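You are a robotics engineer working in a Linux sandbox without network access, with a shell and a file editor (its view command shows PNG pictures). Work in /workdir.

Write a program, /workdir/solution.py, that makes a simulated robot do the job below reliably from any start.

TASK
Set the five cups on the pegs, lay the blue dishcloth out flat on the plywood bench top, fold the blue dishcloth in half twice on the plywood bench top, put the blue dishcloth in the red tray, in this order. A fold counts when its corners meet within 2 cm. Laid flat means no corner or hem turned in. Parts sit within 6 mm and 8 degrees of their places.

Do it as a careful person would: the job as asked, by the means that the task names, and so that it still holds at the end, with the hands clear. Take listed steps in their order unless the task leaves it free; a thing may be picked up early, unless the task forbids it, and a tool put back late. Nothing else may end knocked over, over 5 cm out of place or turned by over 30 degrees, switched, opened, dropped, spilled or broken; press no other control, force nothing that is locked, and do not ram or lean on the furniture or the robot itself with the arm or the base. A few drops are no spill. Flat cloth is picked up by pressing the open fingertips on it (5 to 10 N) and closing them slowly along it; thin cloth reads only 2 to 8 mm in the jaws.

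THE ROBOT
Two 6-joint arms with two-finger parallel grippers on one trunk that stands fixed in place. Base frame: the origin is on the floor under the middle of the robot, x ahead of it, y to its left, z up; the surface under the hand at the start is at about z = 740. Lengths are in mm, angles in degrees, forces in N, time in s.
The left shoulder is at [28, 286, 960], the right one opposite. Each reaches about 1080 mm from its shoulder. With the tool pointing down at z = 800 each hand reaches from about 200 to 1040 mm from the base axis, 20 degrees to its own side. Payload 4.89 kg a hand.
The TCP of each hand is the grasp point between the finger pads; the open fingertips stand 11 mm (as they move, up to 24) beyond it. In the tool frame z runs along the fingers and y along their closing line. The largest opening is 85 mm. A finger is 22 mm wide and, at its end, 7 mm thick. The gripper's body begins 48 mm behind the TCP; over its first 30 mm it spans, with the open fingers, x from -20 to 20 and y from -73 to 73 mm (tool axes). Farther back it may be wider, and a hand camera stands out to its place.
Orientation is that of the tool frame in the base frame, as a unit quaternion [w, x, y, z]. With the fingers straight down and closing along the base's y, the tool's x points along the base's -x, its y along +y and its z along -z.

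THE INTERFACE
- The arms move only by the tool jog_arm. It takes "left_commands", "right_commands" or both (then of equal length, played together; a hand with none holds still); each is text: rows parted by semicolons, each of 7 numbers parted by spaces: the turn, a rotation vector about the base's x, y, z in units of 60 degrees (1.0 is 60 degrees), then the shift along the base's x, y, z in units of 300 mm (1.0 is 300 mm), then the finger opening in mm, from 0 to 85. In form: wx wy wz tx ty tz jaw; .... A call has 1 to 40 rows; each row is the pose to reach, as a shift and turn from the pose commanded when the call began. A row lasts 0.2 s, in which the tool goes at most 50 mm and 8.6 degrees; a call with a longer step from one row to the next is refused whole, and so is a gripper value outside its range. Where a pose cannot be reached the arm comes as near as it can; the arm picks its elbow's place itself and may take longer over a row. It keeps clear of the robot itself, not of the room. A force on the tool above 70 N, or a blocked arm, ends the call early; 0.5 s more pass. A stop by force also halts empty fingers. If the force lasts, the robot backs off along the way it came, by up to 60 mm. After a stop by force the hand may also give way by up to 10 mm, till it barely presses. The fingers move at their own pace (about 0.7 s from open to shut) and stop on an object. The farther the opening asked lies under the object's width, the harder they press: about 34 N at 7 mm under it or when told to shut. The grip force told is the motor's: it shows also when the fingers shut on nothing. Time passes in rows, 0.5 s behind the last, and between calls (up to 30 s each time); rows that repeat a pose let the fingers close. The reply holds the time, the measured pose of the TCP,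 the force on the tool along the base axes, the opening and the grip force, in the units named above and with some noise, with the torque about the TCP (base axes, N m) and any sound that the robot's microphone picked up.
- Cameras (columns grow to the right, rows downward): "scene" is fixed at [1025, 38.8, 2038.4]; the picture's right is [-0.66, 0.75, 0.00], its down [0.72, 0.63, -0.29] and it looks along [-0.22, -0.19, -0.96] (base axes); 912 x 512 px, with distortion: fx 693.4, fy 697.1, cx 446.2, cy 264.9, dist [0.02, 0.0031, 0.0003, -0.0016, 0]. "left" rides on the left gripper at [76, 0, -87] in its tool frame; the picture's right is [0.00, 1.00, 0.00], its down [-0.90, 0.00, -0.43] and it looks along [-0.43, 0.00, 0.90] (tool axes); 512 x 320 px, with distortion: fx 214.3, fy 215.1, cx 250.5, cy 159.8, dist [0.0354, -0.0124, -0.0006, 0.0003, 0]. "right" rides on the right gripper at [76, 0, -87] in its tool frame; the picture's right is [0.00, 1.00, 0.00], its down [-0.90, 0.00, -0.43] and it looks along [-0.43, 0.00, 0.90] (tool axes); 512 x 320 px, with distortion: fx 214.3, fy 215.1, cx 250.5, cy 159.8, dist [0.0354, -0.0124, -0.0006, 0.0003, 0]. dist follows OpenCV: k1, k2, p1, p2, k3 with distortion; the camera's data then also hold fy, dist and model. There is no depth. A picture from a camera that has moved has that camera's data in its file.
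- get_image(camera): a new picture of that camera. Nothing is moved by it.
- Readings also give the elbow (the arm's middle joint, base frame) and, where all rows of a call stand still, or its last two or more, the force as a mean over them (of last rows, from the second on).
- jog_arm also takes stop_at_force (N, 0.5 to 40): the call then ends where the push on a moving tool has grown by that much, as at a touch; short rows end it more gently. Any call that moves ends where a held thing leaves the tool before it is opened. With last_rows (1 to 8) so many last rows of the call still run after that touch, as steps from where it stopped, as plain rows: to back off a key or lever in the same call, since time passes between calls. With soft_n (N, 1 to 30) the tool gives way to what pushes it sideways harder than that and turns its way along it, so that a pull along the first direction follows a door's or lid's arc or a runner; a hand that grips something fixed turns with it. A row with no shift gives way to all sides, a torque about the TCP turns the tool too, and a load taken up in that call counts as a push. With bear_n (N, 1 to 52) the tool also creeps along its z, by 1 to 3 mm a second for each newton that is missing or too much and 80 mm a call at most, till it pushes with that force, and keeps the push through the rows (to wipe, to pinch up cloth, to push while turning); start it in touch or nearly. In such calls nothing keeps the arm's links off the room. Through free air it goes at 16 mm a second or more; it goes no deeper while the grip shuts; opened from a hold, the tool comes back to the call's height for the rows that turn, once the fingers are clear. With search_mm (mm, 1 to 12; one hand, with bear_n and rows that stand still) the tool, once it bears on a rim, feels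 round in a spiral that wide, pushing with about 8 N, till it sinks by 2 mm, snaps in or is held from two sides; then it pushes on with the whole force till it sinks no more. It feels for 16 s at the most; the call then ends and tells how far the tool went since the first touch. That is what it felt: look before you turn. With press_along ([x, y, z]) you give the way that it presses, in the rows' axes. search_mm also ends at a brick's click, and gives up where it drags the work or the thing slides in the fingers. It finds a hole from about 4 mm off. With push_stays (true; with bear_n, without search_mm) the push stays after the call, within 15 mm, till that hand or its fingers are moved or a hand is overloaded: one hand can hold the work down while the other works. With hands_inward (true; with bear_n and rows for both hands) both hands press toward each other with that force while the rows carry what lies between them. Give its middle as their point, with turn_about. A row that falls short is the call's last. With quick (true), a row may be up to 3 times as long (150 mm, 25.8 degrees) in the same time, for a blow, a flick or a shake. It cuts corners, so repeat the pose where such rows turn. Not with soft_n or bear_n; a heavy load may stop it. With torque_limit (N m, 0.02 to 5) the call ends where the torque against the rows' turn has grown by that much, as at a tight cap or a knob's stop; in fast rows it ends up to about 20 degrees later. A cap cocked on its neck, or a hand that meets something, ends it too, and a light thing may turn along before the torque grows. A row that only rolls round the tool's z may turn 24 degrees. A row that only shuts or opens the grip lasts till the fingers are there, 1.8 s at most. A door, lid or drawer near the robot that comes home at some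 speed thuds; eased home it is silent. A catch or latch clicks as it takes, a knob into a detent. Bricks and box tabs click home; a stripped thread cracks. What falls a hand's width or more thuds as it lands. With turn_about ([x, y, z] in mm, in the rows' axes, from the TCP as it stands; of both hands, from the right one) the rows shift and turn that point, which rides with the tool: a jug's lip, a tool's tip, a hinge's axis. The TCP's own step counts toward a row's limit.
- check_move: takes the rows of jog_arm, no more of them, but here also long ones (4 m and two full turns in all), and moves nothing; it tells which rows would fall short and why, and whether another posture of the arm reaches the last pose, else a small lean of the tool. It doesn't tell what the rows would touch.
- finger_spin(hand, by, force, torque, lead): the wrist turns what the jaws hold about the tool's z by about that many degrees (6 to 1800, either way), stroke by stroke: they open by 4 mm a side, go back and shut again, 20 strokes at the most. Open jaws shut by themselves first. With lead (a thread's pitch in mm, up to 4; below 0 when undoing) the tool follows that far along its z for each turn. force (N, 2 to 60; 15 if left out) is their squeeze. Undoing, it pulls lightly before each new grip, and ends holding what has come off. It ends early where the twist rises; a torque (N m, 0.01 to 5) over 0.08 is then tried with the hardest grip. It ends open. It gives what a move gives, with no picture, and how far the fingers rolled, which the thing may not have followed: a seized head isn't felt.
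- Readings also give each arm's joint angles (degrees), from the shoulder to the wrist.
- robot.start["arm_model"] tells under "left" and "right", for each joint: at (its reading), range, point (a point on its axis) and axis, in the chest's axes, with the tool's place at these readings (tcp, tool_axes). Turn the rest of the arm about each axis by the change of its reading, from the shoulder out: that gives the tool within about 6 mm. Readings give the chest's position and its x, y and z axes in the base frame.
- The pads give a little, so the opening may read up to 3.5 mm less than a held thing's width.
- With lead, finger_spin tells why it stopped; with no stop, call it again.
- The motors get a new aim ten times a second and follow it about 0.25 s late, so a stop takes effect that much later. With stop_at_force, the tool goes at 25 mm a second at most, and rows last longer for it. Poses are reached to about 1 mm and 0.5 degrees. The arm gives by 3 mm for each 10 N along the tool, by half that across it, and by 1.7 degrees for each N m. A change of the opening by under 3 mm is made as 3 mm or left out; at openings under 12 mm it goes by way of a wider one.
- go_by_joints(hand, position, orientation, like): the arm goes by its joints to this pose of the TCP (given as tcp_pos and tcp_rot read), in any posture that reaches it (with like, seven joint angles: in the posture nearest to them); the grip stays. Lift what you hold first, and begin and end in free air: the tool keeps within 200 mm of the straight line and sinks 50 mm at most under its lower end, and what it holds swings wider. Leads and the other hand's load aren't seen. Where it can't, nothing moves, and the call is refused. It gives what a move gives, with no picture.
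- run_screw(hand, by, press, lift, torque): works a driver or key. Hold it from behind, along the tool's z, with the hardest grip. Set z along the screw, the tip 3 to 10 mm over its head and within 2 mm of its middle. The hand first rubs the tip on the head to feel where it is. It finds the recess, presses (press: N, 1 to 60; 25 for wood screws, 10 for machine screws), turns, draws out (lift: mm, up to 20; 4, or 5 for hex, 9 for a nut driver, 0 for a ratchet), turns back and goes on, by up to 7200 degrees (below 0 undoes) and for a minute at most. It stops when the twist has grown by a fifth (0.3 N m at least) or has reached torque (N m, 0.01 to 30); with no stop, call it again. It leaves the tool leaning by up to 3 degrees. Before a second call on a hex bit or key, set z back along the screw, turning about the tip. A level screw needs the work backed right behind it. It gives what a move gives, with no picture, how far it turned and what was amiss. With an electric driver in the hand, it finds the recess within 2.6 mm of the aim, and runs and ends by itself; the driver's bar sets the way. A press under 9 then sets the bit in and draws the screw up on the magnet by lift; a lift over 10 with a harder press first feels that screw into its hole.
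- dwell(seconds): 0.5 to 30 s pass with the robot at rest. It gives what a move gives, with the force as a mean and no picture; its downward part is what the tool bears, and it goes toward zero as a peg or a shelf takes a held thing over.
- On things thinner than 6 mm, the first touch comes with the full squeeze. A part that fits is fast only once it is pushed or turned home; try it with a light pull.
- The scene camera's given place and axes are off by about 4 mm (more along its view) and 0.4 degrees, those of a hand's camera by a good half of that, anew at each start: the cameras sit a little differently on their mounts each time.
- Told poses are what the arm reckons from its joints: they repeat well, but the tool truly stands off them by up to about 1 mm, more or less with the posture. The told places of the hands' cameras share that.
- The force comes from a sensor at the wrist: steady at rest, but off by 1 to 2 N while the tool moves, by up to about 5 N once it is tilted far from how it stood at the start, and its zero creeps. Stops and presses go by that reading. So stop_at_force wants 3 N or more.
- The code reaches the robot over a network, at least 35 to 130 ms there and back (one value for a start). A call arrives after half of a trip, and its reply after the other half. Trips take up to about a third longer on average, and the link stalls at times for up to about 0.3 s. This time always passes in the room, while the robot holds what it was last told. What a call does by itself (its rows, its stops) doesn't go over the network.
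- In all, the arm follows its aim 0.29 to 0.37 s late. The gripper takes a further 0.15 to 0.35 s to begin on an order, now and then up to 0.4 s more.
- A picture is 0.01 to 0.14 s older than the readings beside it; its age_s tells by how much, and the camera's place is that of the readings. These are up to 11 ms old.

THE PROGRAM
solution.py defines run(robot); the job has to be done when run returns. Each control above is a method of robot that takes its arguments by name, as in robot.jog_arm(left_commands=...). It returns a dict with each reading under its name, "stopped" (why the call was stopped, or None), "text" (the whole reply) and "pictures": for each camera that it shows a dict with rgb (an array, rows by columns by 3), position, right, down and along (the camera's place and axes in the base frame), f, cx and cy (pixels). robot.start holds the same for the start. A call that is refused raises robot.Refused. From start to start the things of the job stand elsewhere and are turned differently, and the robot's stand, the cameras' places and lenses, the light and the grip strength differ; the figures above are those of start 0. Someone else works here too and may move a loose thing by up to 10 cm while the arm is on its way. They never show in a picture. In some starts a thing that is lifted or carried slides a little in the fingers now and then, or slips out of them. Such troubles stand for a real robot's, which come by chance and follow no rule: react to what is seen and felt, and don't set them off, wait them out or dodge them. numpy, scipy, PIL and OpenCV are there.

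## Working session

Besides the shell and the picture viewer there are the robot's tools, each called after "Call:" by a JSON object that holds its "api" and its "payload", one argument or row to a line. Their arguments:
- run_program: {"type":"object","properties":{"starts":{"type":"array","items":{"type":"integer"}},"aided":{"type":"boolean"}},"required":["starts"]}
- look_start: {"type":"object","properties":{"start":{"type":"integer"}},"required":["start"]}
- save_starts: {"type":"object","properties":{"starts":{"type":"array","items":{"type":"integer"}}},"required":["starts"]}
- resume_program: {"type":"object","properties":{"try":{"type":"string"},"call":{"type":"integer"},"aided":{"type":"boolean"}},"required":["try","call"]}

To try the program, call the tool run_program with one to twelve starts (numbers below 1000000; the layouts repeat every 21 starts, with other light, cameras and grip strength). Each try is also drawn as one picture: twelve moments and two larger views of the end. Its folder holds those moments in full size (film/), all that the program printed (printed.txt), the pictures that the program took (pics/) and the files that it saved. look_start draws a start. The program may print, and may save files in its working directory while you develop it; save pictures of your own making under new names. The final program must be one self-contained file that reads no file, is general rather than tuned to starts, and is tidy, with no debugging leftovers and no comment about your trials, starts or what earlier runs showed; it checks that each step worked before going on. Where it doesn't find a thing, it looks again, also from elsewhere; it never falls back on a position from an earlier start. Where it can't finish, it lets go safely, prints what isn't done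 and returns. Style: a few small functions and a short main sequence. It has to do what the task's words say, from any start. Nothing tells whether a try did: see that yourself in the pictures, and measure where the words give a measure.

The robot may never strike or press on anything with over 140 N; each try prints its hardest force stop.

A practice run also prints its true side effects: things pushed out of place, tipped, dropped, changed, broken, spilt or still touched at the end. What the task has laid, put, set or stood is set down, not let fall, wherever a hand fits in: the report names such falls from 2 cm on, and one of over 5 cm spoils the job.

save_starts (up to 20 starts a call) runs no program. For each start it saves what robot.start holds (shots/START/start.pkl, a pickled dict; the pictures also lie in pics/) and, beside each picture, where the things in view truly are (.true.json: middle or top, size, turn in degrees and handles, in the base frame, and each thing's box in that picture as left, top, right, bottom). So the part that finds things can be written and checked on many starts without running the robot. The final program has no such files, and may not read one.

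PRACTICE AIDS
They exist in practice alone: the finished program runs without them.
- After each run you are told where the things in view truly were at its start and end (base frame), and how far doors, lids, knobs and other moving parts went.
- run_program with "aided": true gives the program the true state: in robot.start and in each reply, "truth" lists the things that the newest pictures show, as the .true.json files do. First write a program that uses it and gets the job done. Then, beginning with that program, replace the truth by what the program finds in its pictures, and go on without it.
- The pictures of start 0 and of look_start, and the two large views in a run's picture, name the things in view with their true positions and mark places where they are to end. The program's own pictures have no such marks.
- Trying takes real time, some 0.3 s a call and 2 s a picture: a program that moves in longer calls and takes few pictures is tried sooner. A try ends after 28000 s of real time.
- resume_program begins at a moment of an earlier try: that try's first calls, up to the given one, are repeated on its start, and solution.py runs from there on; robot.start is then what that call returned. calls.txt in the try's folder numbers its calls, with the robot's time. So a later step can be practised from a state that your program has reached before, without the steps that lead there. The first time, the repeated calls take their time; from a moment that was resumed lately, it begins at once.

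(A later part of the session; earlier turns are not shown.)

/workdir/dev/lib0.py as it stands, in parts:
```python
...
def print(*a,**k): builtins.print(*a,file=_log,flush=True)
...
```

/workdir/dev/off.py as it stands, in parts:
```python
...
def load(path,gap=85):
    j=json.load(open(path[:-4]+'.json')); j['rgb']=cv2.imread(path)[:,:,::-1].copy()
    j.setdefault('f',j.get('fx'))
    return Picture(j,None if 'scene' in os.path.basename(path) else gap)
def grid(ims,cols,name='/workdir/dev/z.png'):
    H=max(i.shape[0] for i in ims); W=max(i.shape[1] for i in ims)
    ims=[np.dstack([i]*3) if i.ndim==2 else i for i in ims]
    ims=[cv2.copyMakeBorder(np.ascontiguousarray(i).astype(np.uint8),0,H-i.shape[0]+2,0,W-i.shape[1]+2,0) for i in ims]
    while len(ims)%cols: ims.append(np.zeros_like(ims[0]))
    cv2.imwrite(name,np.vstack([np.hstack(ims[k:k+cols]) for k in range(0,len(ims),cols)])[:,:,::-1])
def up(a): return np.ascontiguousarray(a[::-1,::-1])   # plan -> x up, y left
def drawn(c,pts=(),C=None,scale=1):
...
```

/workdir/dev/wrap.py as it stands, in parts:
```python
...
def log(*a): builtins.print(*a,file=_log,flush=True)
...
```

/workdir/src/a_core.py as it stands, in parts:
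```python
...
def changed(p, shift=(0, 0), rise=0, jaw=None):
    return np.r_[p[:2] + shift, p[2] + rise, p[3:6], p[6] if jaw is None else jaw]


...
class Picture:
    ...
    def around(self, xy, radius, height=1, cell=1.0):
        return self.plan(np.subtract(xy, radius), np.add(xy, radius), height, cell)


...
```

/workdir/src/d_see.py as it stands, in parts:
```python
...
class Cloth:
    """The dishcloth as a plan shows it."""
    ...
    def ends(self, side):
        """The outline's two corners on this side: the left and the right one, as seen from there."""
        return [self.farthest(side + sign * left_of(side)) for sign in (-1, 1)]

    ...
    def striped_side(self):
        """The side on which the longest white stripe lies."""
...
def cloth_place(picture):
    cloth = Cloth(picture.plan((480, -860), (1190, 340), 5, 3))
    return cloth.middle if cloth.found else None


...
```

View /workdir/dev/z.png

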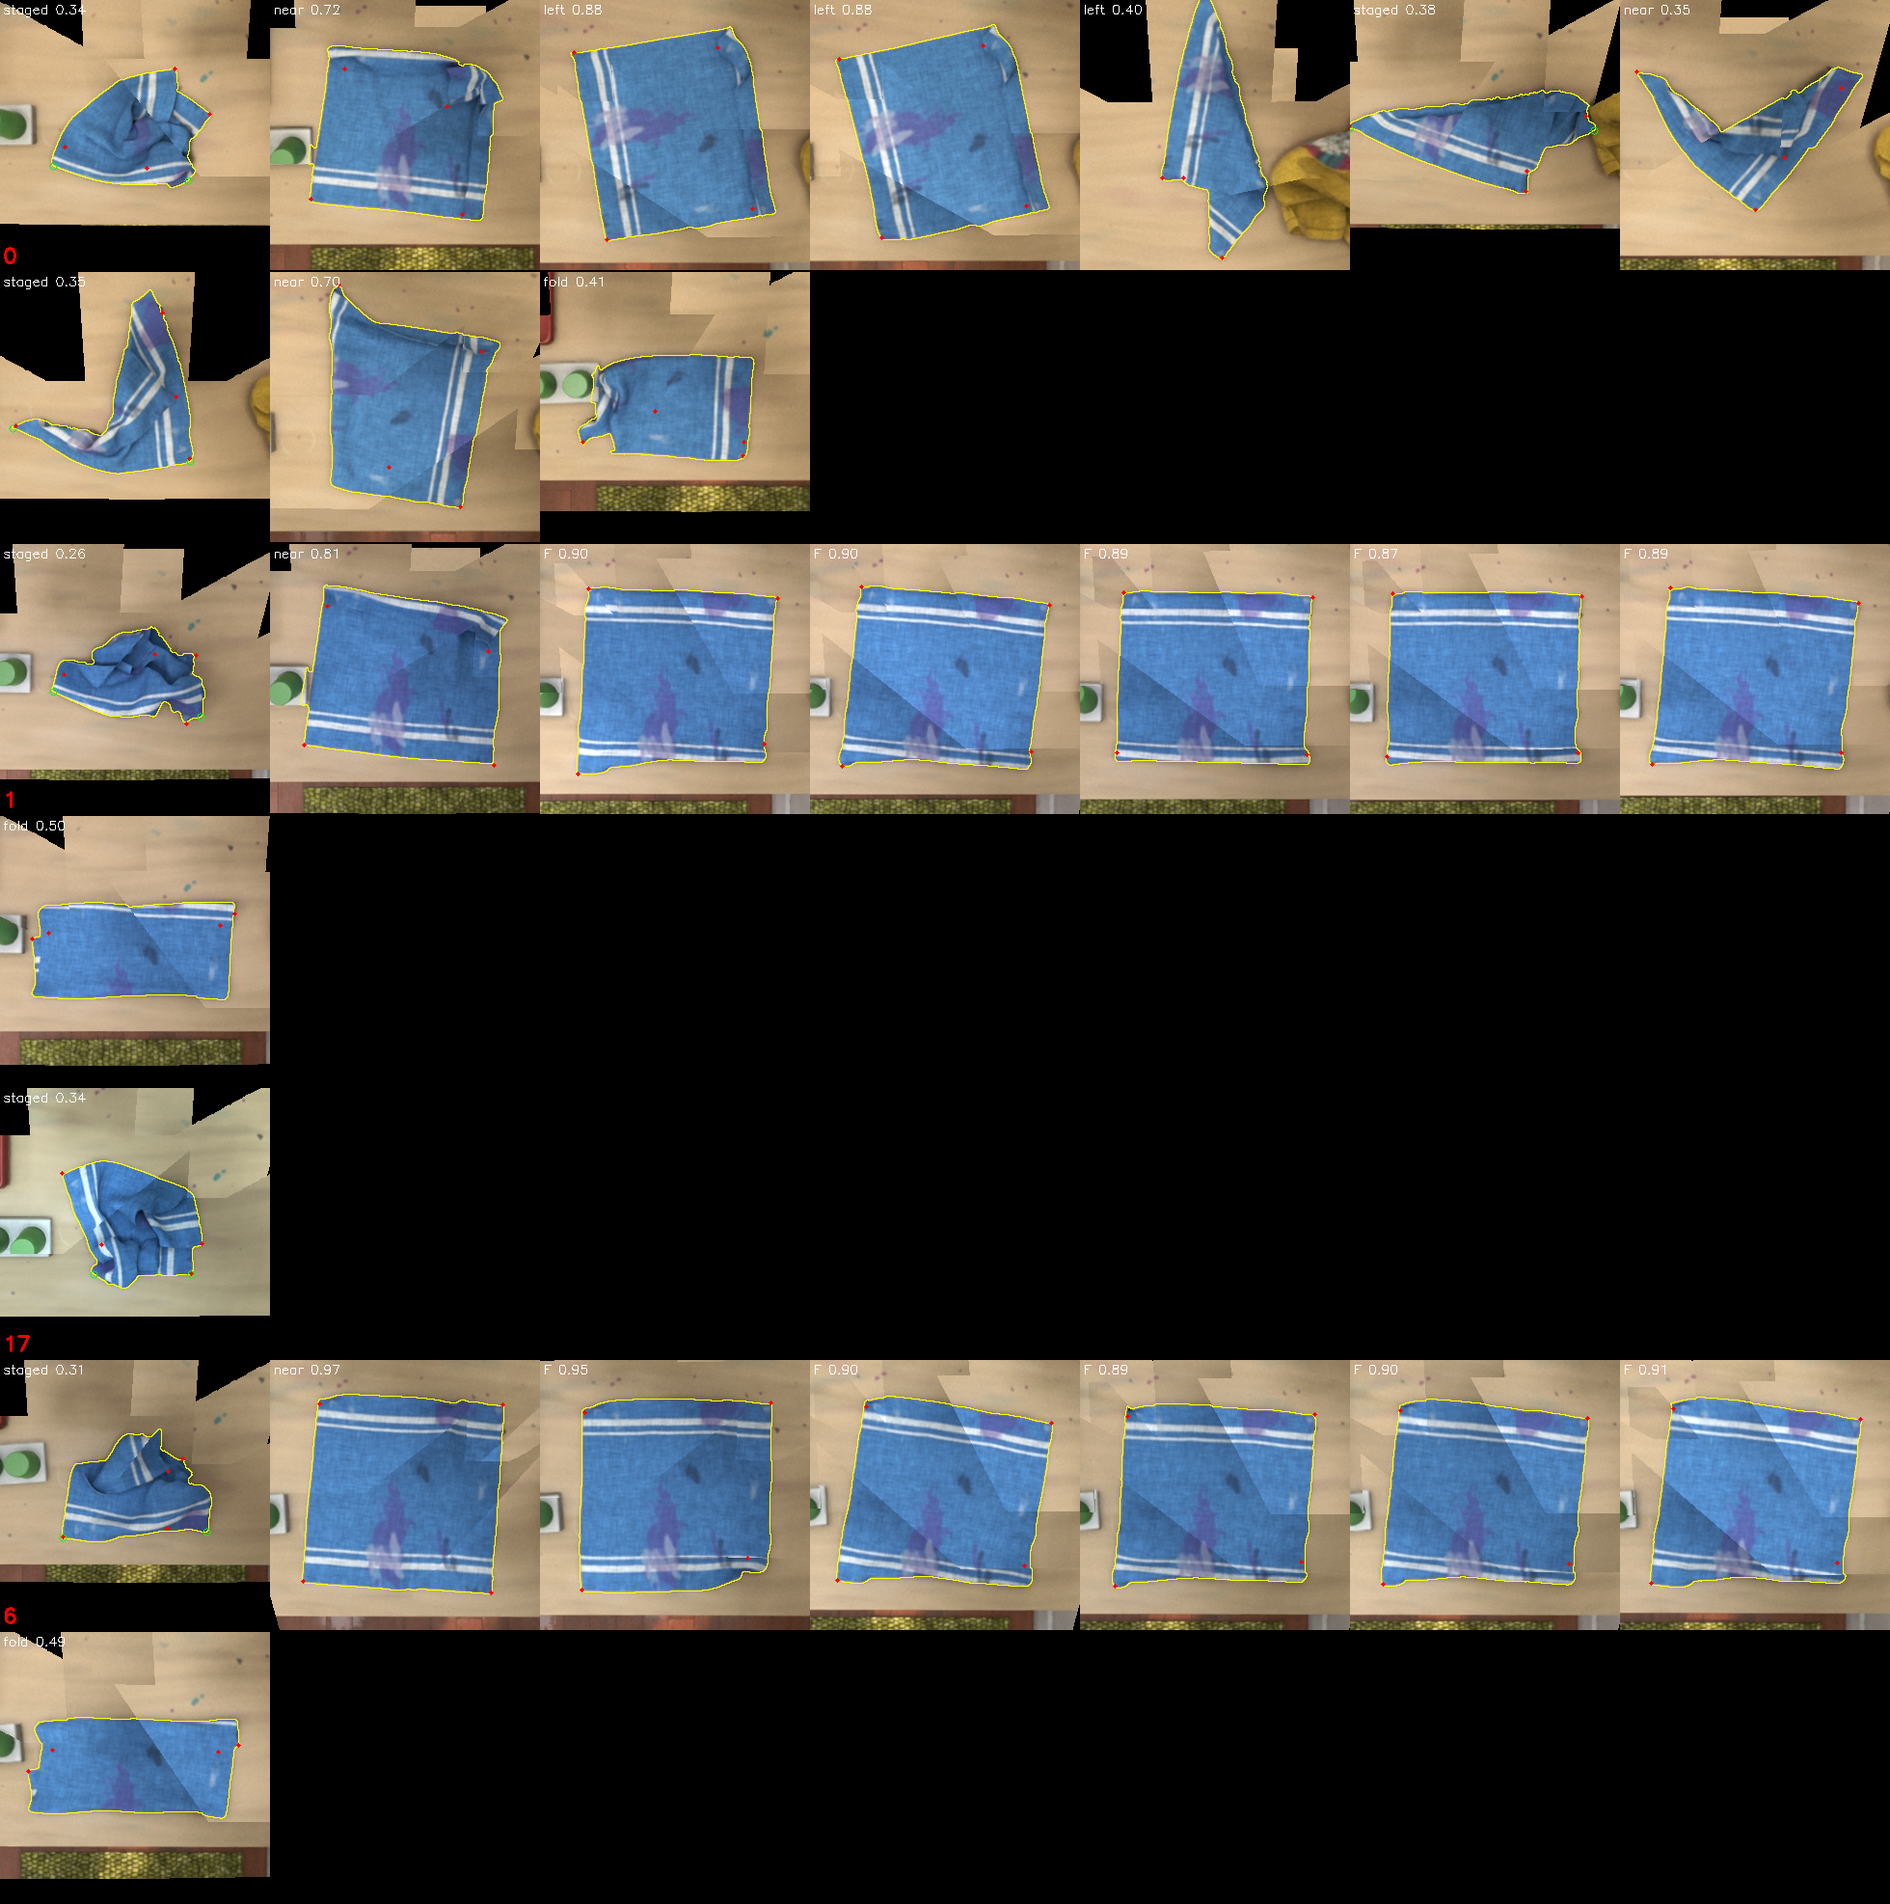

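```bash
cd /workdir && awk '/## near call 97/,/## F call 154/' runs/033_start1/log.txt | sed 's/\.[0-9]\b//g; s/stopped in row.*changed.*/STOP/; s/, /,/g' | cut -c1-130 | uniq -f2 | head -70; awk '/## F call 374/,/## fold/' runs/033_start1/log.txt | tail -26 | head -16| sed 's/\.[0-9]\b//g; s/stopped in row.*changed.*/STOP/; s/, /,/g' | cut -c1-130
```

```text
## near call 97 open 0.81 top 29 sides [310 255] short [15 11 19 14] area 0.90 hem 292 [[783,-558,752],[607,-567,741],[638,-271,74
  j98 t=214 r [679,-440,780] gap=70 g=0 F=[0,0,-0] 
  j99 t=216 r [679,-440,757] gap=70 g=0 F=[-0,0,1] STOP
  j100 t=219 r [609,-461,757] gap=70 g=1 F=[2,0,4] 
  j101 t=220 r [608,-461,835] gap=70 g=0 F=[-0,-0,-0] 
  j102 t=222 r [685,-442,939] gap=85 g=0 F=[0,-0,-0] 
  p103 right [[723,-571,752],[559,-592,718],[560,-297,723],[772,-311,752]] 0.78 766
  j104 t=224 r [822,-349,939] gap=85 g=0 F=[0,-0,-0] 
  p105 right [[723,-571,752],[559,-592,718],[560,-297,723],[772,-311,752]] 0.78 766
  j106 t=227 r [626,-425,779] gap=70 g=0 F=[0,0,0] 
  j107 t=229 r [626,-426,757] gap=70 g=0 F=[-0,1,1] STOP
  j108 t=230 r [611,-421,757] gap=70 g=1 F=[0,-0,2] 
  j109 t=232 r [611,-421,836] gap=70 g=0 F=[-0,-0,-0] 
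  j110 t=234 r [683,-438,939] gap=85 g=0 F=[0,0,-0] 
  p111 right [[707,-568,751],[566,-588,699],[564,-291,708],[759,-309,752]] 0.71 765
  j112 t=236 r [812,-345,938] gap=85 g=0 F=[0,0,-0] 
  p113 right [[707,-568,751],[566,-588,699],[564,-291,708],[759,-309,752]] 0.71 765
  j114 t=238 r [624,-444,779] gap=70 g=0 F=[-0,0,0] 
  j115 t=241 r [626,-444,757] gap=70 g=0 F=[-0,0,1] STOP
  j116 t=242 r [604,-445,757] gap=70 g=1 F=[1,0,4] 
  j117 t=243 r [604,-445,835] gap=70 g=0 F=[0,0,-0] 
  j118 t=245 r [672,-440,939] gap=85 g=0 F=[0,-0,-0] 
  p119 right [[685,-570,751],[569,-589,678],[572,-293,683],[739,-310,752]] 0.64 765
  j120 t=247 r [793,-349,938] gap=85 g=0 F=[0,-0,-0] 
  p121 right [[685,-570,751],[569,-589,678],[572,-293,683],[739,-310,752]] 0.64 765
  j122 t=250 r [625,-441,779] gap=70 g=0 F=[0,0,-0] 
  j123 t=252 r [626,-441,757] gap=70 g=0 F=[-0,0,1] STOP
  j124 t=253 r [602,-441,757] gap=70 g=1 F=[1,0,3] 
  j125 t=254 r [601,-440,836] gap=70 g=0 F=[0,-0,-0] 
  j126 t=256 r [658,-441,938] gap=85 g=0 F=[-0,0,-0] 
  p127 right [[660,-570,752],[576,-586,651],[576,-290,664],[716,-311,752]] 0.56 765
  j128 t=258 r [746,-557,938] gap=85 g=0 F=[0,0,-0] 
  p129 right [[660,-570,752],[576,-586,651],[576,-290,664],[716,-311,752]] 0.56 765
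  j130 t=262 l [536,-284,860] gap=54 g=0 F=[-1,-0,0] 
  j131 t=265 r [537,-602,860] gap=54 g=0 F=[-0,0,-0] 
  j132 t=267 l [538,-286,750] gap=54 g=0 F=[-1,-0,1] 
  j132 t=267 r [538,-601,751] gap=54 g=0 F=[-0,-0,-0] 
  j133 t=268 l [566,-314,751] gap=54 g=0 F=[-1,0,0] 
  j133 t=268 r [566,-572,750] gap=54 g=0 F=[-0,0,-0] 
  j134 t=270 l [557,-306,759] gap=2 g=42 F=[-3,-1,4] 
  j134 t=270 r [557,-580,757] gap=2 g=43 F=[-2,2,0] 
  j135 t=271 l [557,-306,759] gap=2 g=43 F=[-3,-1,4] 
  j135 t=271 r [557,-580,757] gap=2 g=43 F=[-2,1,-0] 
  j136 t=276 l [816,-305,1061] gap=2 g=43 F=[-1,-2,0] 
  j136 t=276 r [822,-575,1070] gap=2 g=43 F=[-0,2,-0] 
  j137 t=285 l [533,-306,770] gap=2 g=42 F=[-0,-2,0] 
  j137 t=285 r [532,-581,768] gap=2 g=42 F=[-0,2,-0] 
  j138 t=287 l [533,-306,769] gap=20 g=0 F=[-1,-0,1] 
  j138 t=287 r [532,-581,768] gap=20 g=0 F=[-0,-0,-0] 
  j139 t=290 l [503,-277,839] gap=20 g=0 F=[-1,-0,0] 
  j139 t=290 r [502,-611,837] gap=20 g=0 F=[-0,0,-0] 
  j140 t=293 l [499,230,984] gap=20 g=0 F=[0,0,0] 
  j141 t=297 r [715,-441,938] gap=85 g=0 F=[0,-0,-0] 
  p142 right [[740,-606,742],[591,-594,744],[603,-299,741],[755,-315,741]] 0.67 748
  j143 t=299 r [804,-330,939] gap=85 g=0 F=[0,0,-0] 
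  p144 right [[740,-606,742],[591,-594,744],[603,-299,741],[755,-315,741]] 0.67 748
  j145 t=302 r [700,-450,779] gap=70 g=0 F=[-0,0,0] 
  j146 t=304 r [700,-450,757] gap=70 g=0 F=[-0,0,2] STOP
  j147 t=307 r [849,-452,757] gap=70 g=0 F=[-1,-0,3] 
  j148 t=308 r [849,-451,836] gap=70 g=0 F=[-0,0,-0] 
  j149 t=310 r [822,-453,938] gap=85 g=0 F=[0,0,-0] 
  p150 right [[885,-609,742],[658,-589,741],[612,-299,741],[900,-316,741]] 0 758
  j151 t=312 r [705,-367,939] gap=85 g=0 F=[0,0,-0] 
  p152 right [[885,-609,742],[658,-589,741],[612,-299,741],[900,-316,741]] 0 758
  j153 t=315 r [894,-566,942] gap=85 g=0 F=[-0,-0,-0] 
  p154 right [[885,-609,742],[658,-589,741],[612,-299,741],[900,-316,741]] 0 758
## F call 154 open 0 top 18 sides [298 297] short [ 5 36  5 10] area 0.99 hem 286 [[885,-609,742],[658,-589,741],[612,-299,741],[9
  j410 t=804 l [567,-317,750] gap=54 g=0 F=[-0,0,0] 
  j410 t=804 r [566,-575,750] gap=54 g=0 F=[-0,0,-0] 
  j411 t=810 l [556,-309,758] gap=2 g=9 F=[-3,-1,0] 
  j411 t=810 r [556,-583,757] gap=2 g=42 F=[-6,2,-1] 
  j412 t=812 l [556,-309,758] gap=2 g=9 F=[-3,-1,0] 
  j412 t=812 r [556,-583,757] gap=2 g=42 F=[-6,2,-1] 
  j413 t=816 l [611,-313,1064] gap=2 g=8 F=[0,-3,1] 
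  j413 t=816 r [610,-578,1065] gap=2 g=43 F=[-0,3,-0] 
  j414 t=824 l [758,-314,886] gap=2 g=8 F=[-0,-3,0] 
  j414 t=824 r [759,-579,886] gap=2 g=42 F=[-0,4,0] 
  p415 left [[770,-610,741],[793,-584,768],[766,-289,792],[742,-319,746]] 0.19 885
  p416 right [[770,-610,741],[793,-585,767],[767,-289,792],[742,-319,746]] 0.19 885
  j417 t=828 l [627,-309,769] gap=2 g=8 F=[0,-2,1] 
  j417 t=828 r [627,-583,771] gap=2 g=43 F=[-0,2,-0] 
  p418 left [[764,-606,741],[745,-583,744],[724,-289,741],[734,-317,743]] 0.49 769
  p419 right [[764,-606,741],[745,-583,744],[724,-289,741],[733,-317,743]] 0.49 769
```

```bash
cd /workdir && cat > dev/lg.sh <<'E'
#!/bin/bash
# lg.sh RUN_startS firstcall lastcall
awk -v a=$2 -v b=$3 '{n=substr($1,2)+0} ($1~/^[jp][0-9]/ && n>=a && n<=b)' /workdir/runs/$1/log.txt | sed -E 's/([0-9]{3})\.[0-9]/\1/g; s/stopped in row ([0-9]+).*changed.*/STOP\1/; s/, /,/g; s/ g=[0-9.]+//; s/-0\.[0-9]\b/0/g; s/\b0\.[0-9]([],])/0\1/g; s/ F=\[0,0,0\]//' | cut -c3-${4:-125}
E
chmod +x dev/lg.sh; dev/lg.sh 033_start0 150 190 | grep -v "^p"; dev/lg.sh 033_start17 66 80; cd dev; cat > z.py <<'E'
from off import *
f=sorted(glob.glob('../runs/033_start17/pics/*right.png'))
ims=[]
for k in (-4,-3):
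    p=load(f[k]); c=Cloth(p.around(cloth_place(p),170,3,1.5)); s=c.striped_side(); print(s,len(c.cut)); ims+=[drawn(c,c.ends(s)),up(c.white*255)]
grid(ims+[cv2.resize(cv2.imread(sorted(glob.glob('../runs/033_start17/film/*'))[-1])[:,:,::-1],None,fx=.6,fy=.6)],5)
E
python3 z.py; ls ../runs/033_start17/film
```

```text
j150 t=324 r [479,-559,984] gap=85.0 
j151 t=328 l [622,-375,778] gap=40.2 
j152 t=330 l [623,-375,765] gap=40.2 F=[1.0,0,1.5] STOP6
j153 t=338 l [623,-376,766] gap=2.8 F=[0,-1.4,7.0] 
j154 t=339 l [623,-375,774] gap=2.8 
j155 t=343 r [890,-331,780] gap=40.2 
j156 t=345 r [890,-330,765] gap=40.2 F=[0,0,1.1] STOP7
j157 t=347 r [891,-331,766] gap=0.0 F=[-2.4,0,7.2] 
j158 t=349 r [890,-331,774] gap=0.0 
j159 t=351 l [623,-376,774] gap=44.4 F=[0,0,1.1] 
j159 t=351 r [890,-331,774] gap=44.4 
j160 t=352 l [622,-375,843] gap=44.4 
j160 t=352 r [890,-331,844] gap=44.8 
j161 t=356 l [500,229,984] gap=44.4 
j162 t=360 r [709,-438,939] gap=84.7 F=[1.5,0,0] 
j164 t=363 r [891,-533,942] gap=84.7 
j166 t=365 r [864,-474,778] gap=70.3 
j167 t=367 r [864,-474,758] gap=70.7 F=[0,0,1.0] STOP8
j168 t=368 r [874,-473,758] gap=70.7 F=[0,0,4.0] 
j169 t=370 r [874,-474,836] gap=70.7 
j170 t=372 r [792,-474,939] gap=85.0 F=[1.3,0,0] 
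j172 t=374 r [912,-558,945] gap=85.0 
j174 t=376 r [672,-407,938] gap=85.0 F=[1.4,0,0] 
j176 t=379 r [480,-559,983] gap=85.0 
j177 t=384 l [621,-377,778] gap=40.2 
j178 t=385 l [622,-377,766] gap=40.9 F=[0,1.2,2.1] STOP6
j179 t=393 l [622,-377,767] gap=2.8 F=[1.2,0,7.0] 
j180 t=394 l [622,-376,776] gap=2.4 F=[1.1,0,0] 
j181 t=398 r [877,-319,779] gap=40.2 
j182 t=400 r [878,-319,765] gap=40.2 F=[0,0,1.2] STOP7
j183 t=407 r [877,-319,767] gap=3.1 F=[-2.9,0,6.3] 
j184 t=408 r [876,-319,773] gap=2.8 F=[-2.5,-1.0,0] 
j185 t=415 l [520,-312,1021] gap=2.4 F=[0,-5.2,0] 
j185 t=415 r [523,-583,1024] gap=2.8 F=[0,5.7,0] 
j186 t=417 r [523,-592,1025] gap=2.4 STOP5
j187 t=420 l [513,-311,811] gap=0.3 
j187 t=420 r [514,-581,814] gap=2.4 
j188 t=427 l [830,-302,797] gap=0.3 F=[0,1.7,0] 
j188 t=427 r [839,-581,809] gap=2.4 
j189 t=429 l [830,-302,797] gap=44.8 F=[0,1.6,0] 
j189 t=429 r [839,-582,809] gap=44.8 
j190 t=430 l [830,-303,867] gap=44.8 F=[0,2.0,0] 
j190 t=430 r [839,-582,878] gap=44.8 
j66 t=128 r [479,-560,983] gap=85.3 
p67 scene [[831,-387,741],[745,-480,762],[777,-519,750],[950,-395,741]] 0.29 803
j68 t=131 r [860,-471,939] gap=85.3 
p69 right [[831,-387,741],[745,-480,762],[777,-519,750],[950,-395,741]] 0.29 803
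j70 t=134 r [846,-455,779] gap=70.4 
j71 t=136 r [846,-455,759] gap=70.4 F=[0,0,1.8] STOP8
j72 t=141 r [730,-504,758] gap=71.1 F=[2.3,0,5.0] 
j73 t=142 r [728,-503,835] gap=70.4 F=[0,0,-1.1] 
j74 t=144 r [746,-502,899] gap=85.3 
p75 right [[697,-450,741],[652,-589,742],[698,-605,741],[808,-388,741]] 0.34 796
j76 t=146 r [845,-420,899] gap=85.3 
p77 right [[697,-450,741],[652,-589,742],[698,-605,741],[808,-388,741]] 0.34 796
j78 t=149 r [480,-560,983] gap=85.3 F=[0,0,-1.1] 
j79 t=154 l [664,-426,810] gap=40.1 F=[2.7,-1.4,0] stopped in row 23 (left hand): the arm was blocked; the commanded pose
[-0.9 -0.5] 572
[-0.6  0.8] 4
00_0s.png
01_0s.png
02_20s.png
03_33s.png
04_52s.png
05_63s.png
06_80s.png
07_92s.png
08_109s.png
09_125s.png
10_144s.png
11_154s.png
```

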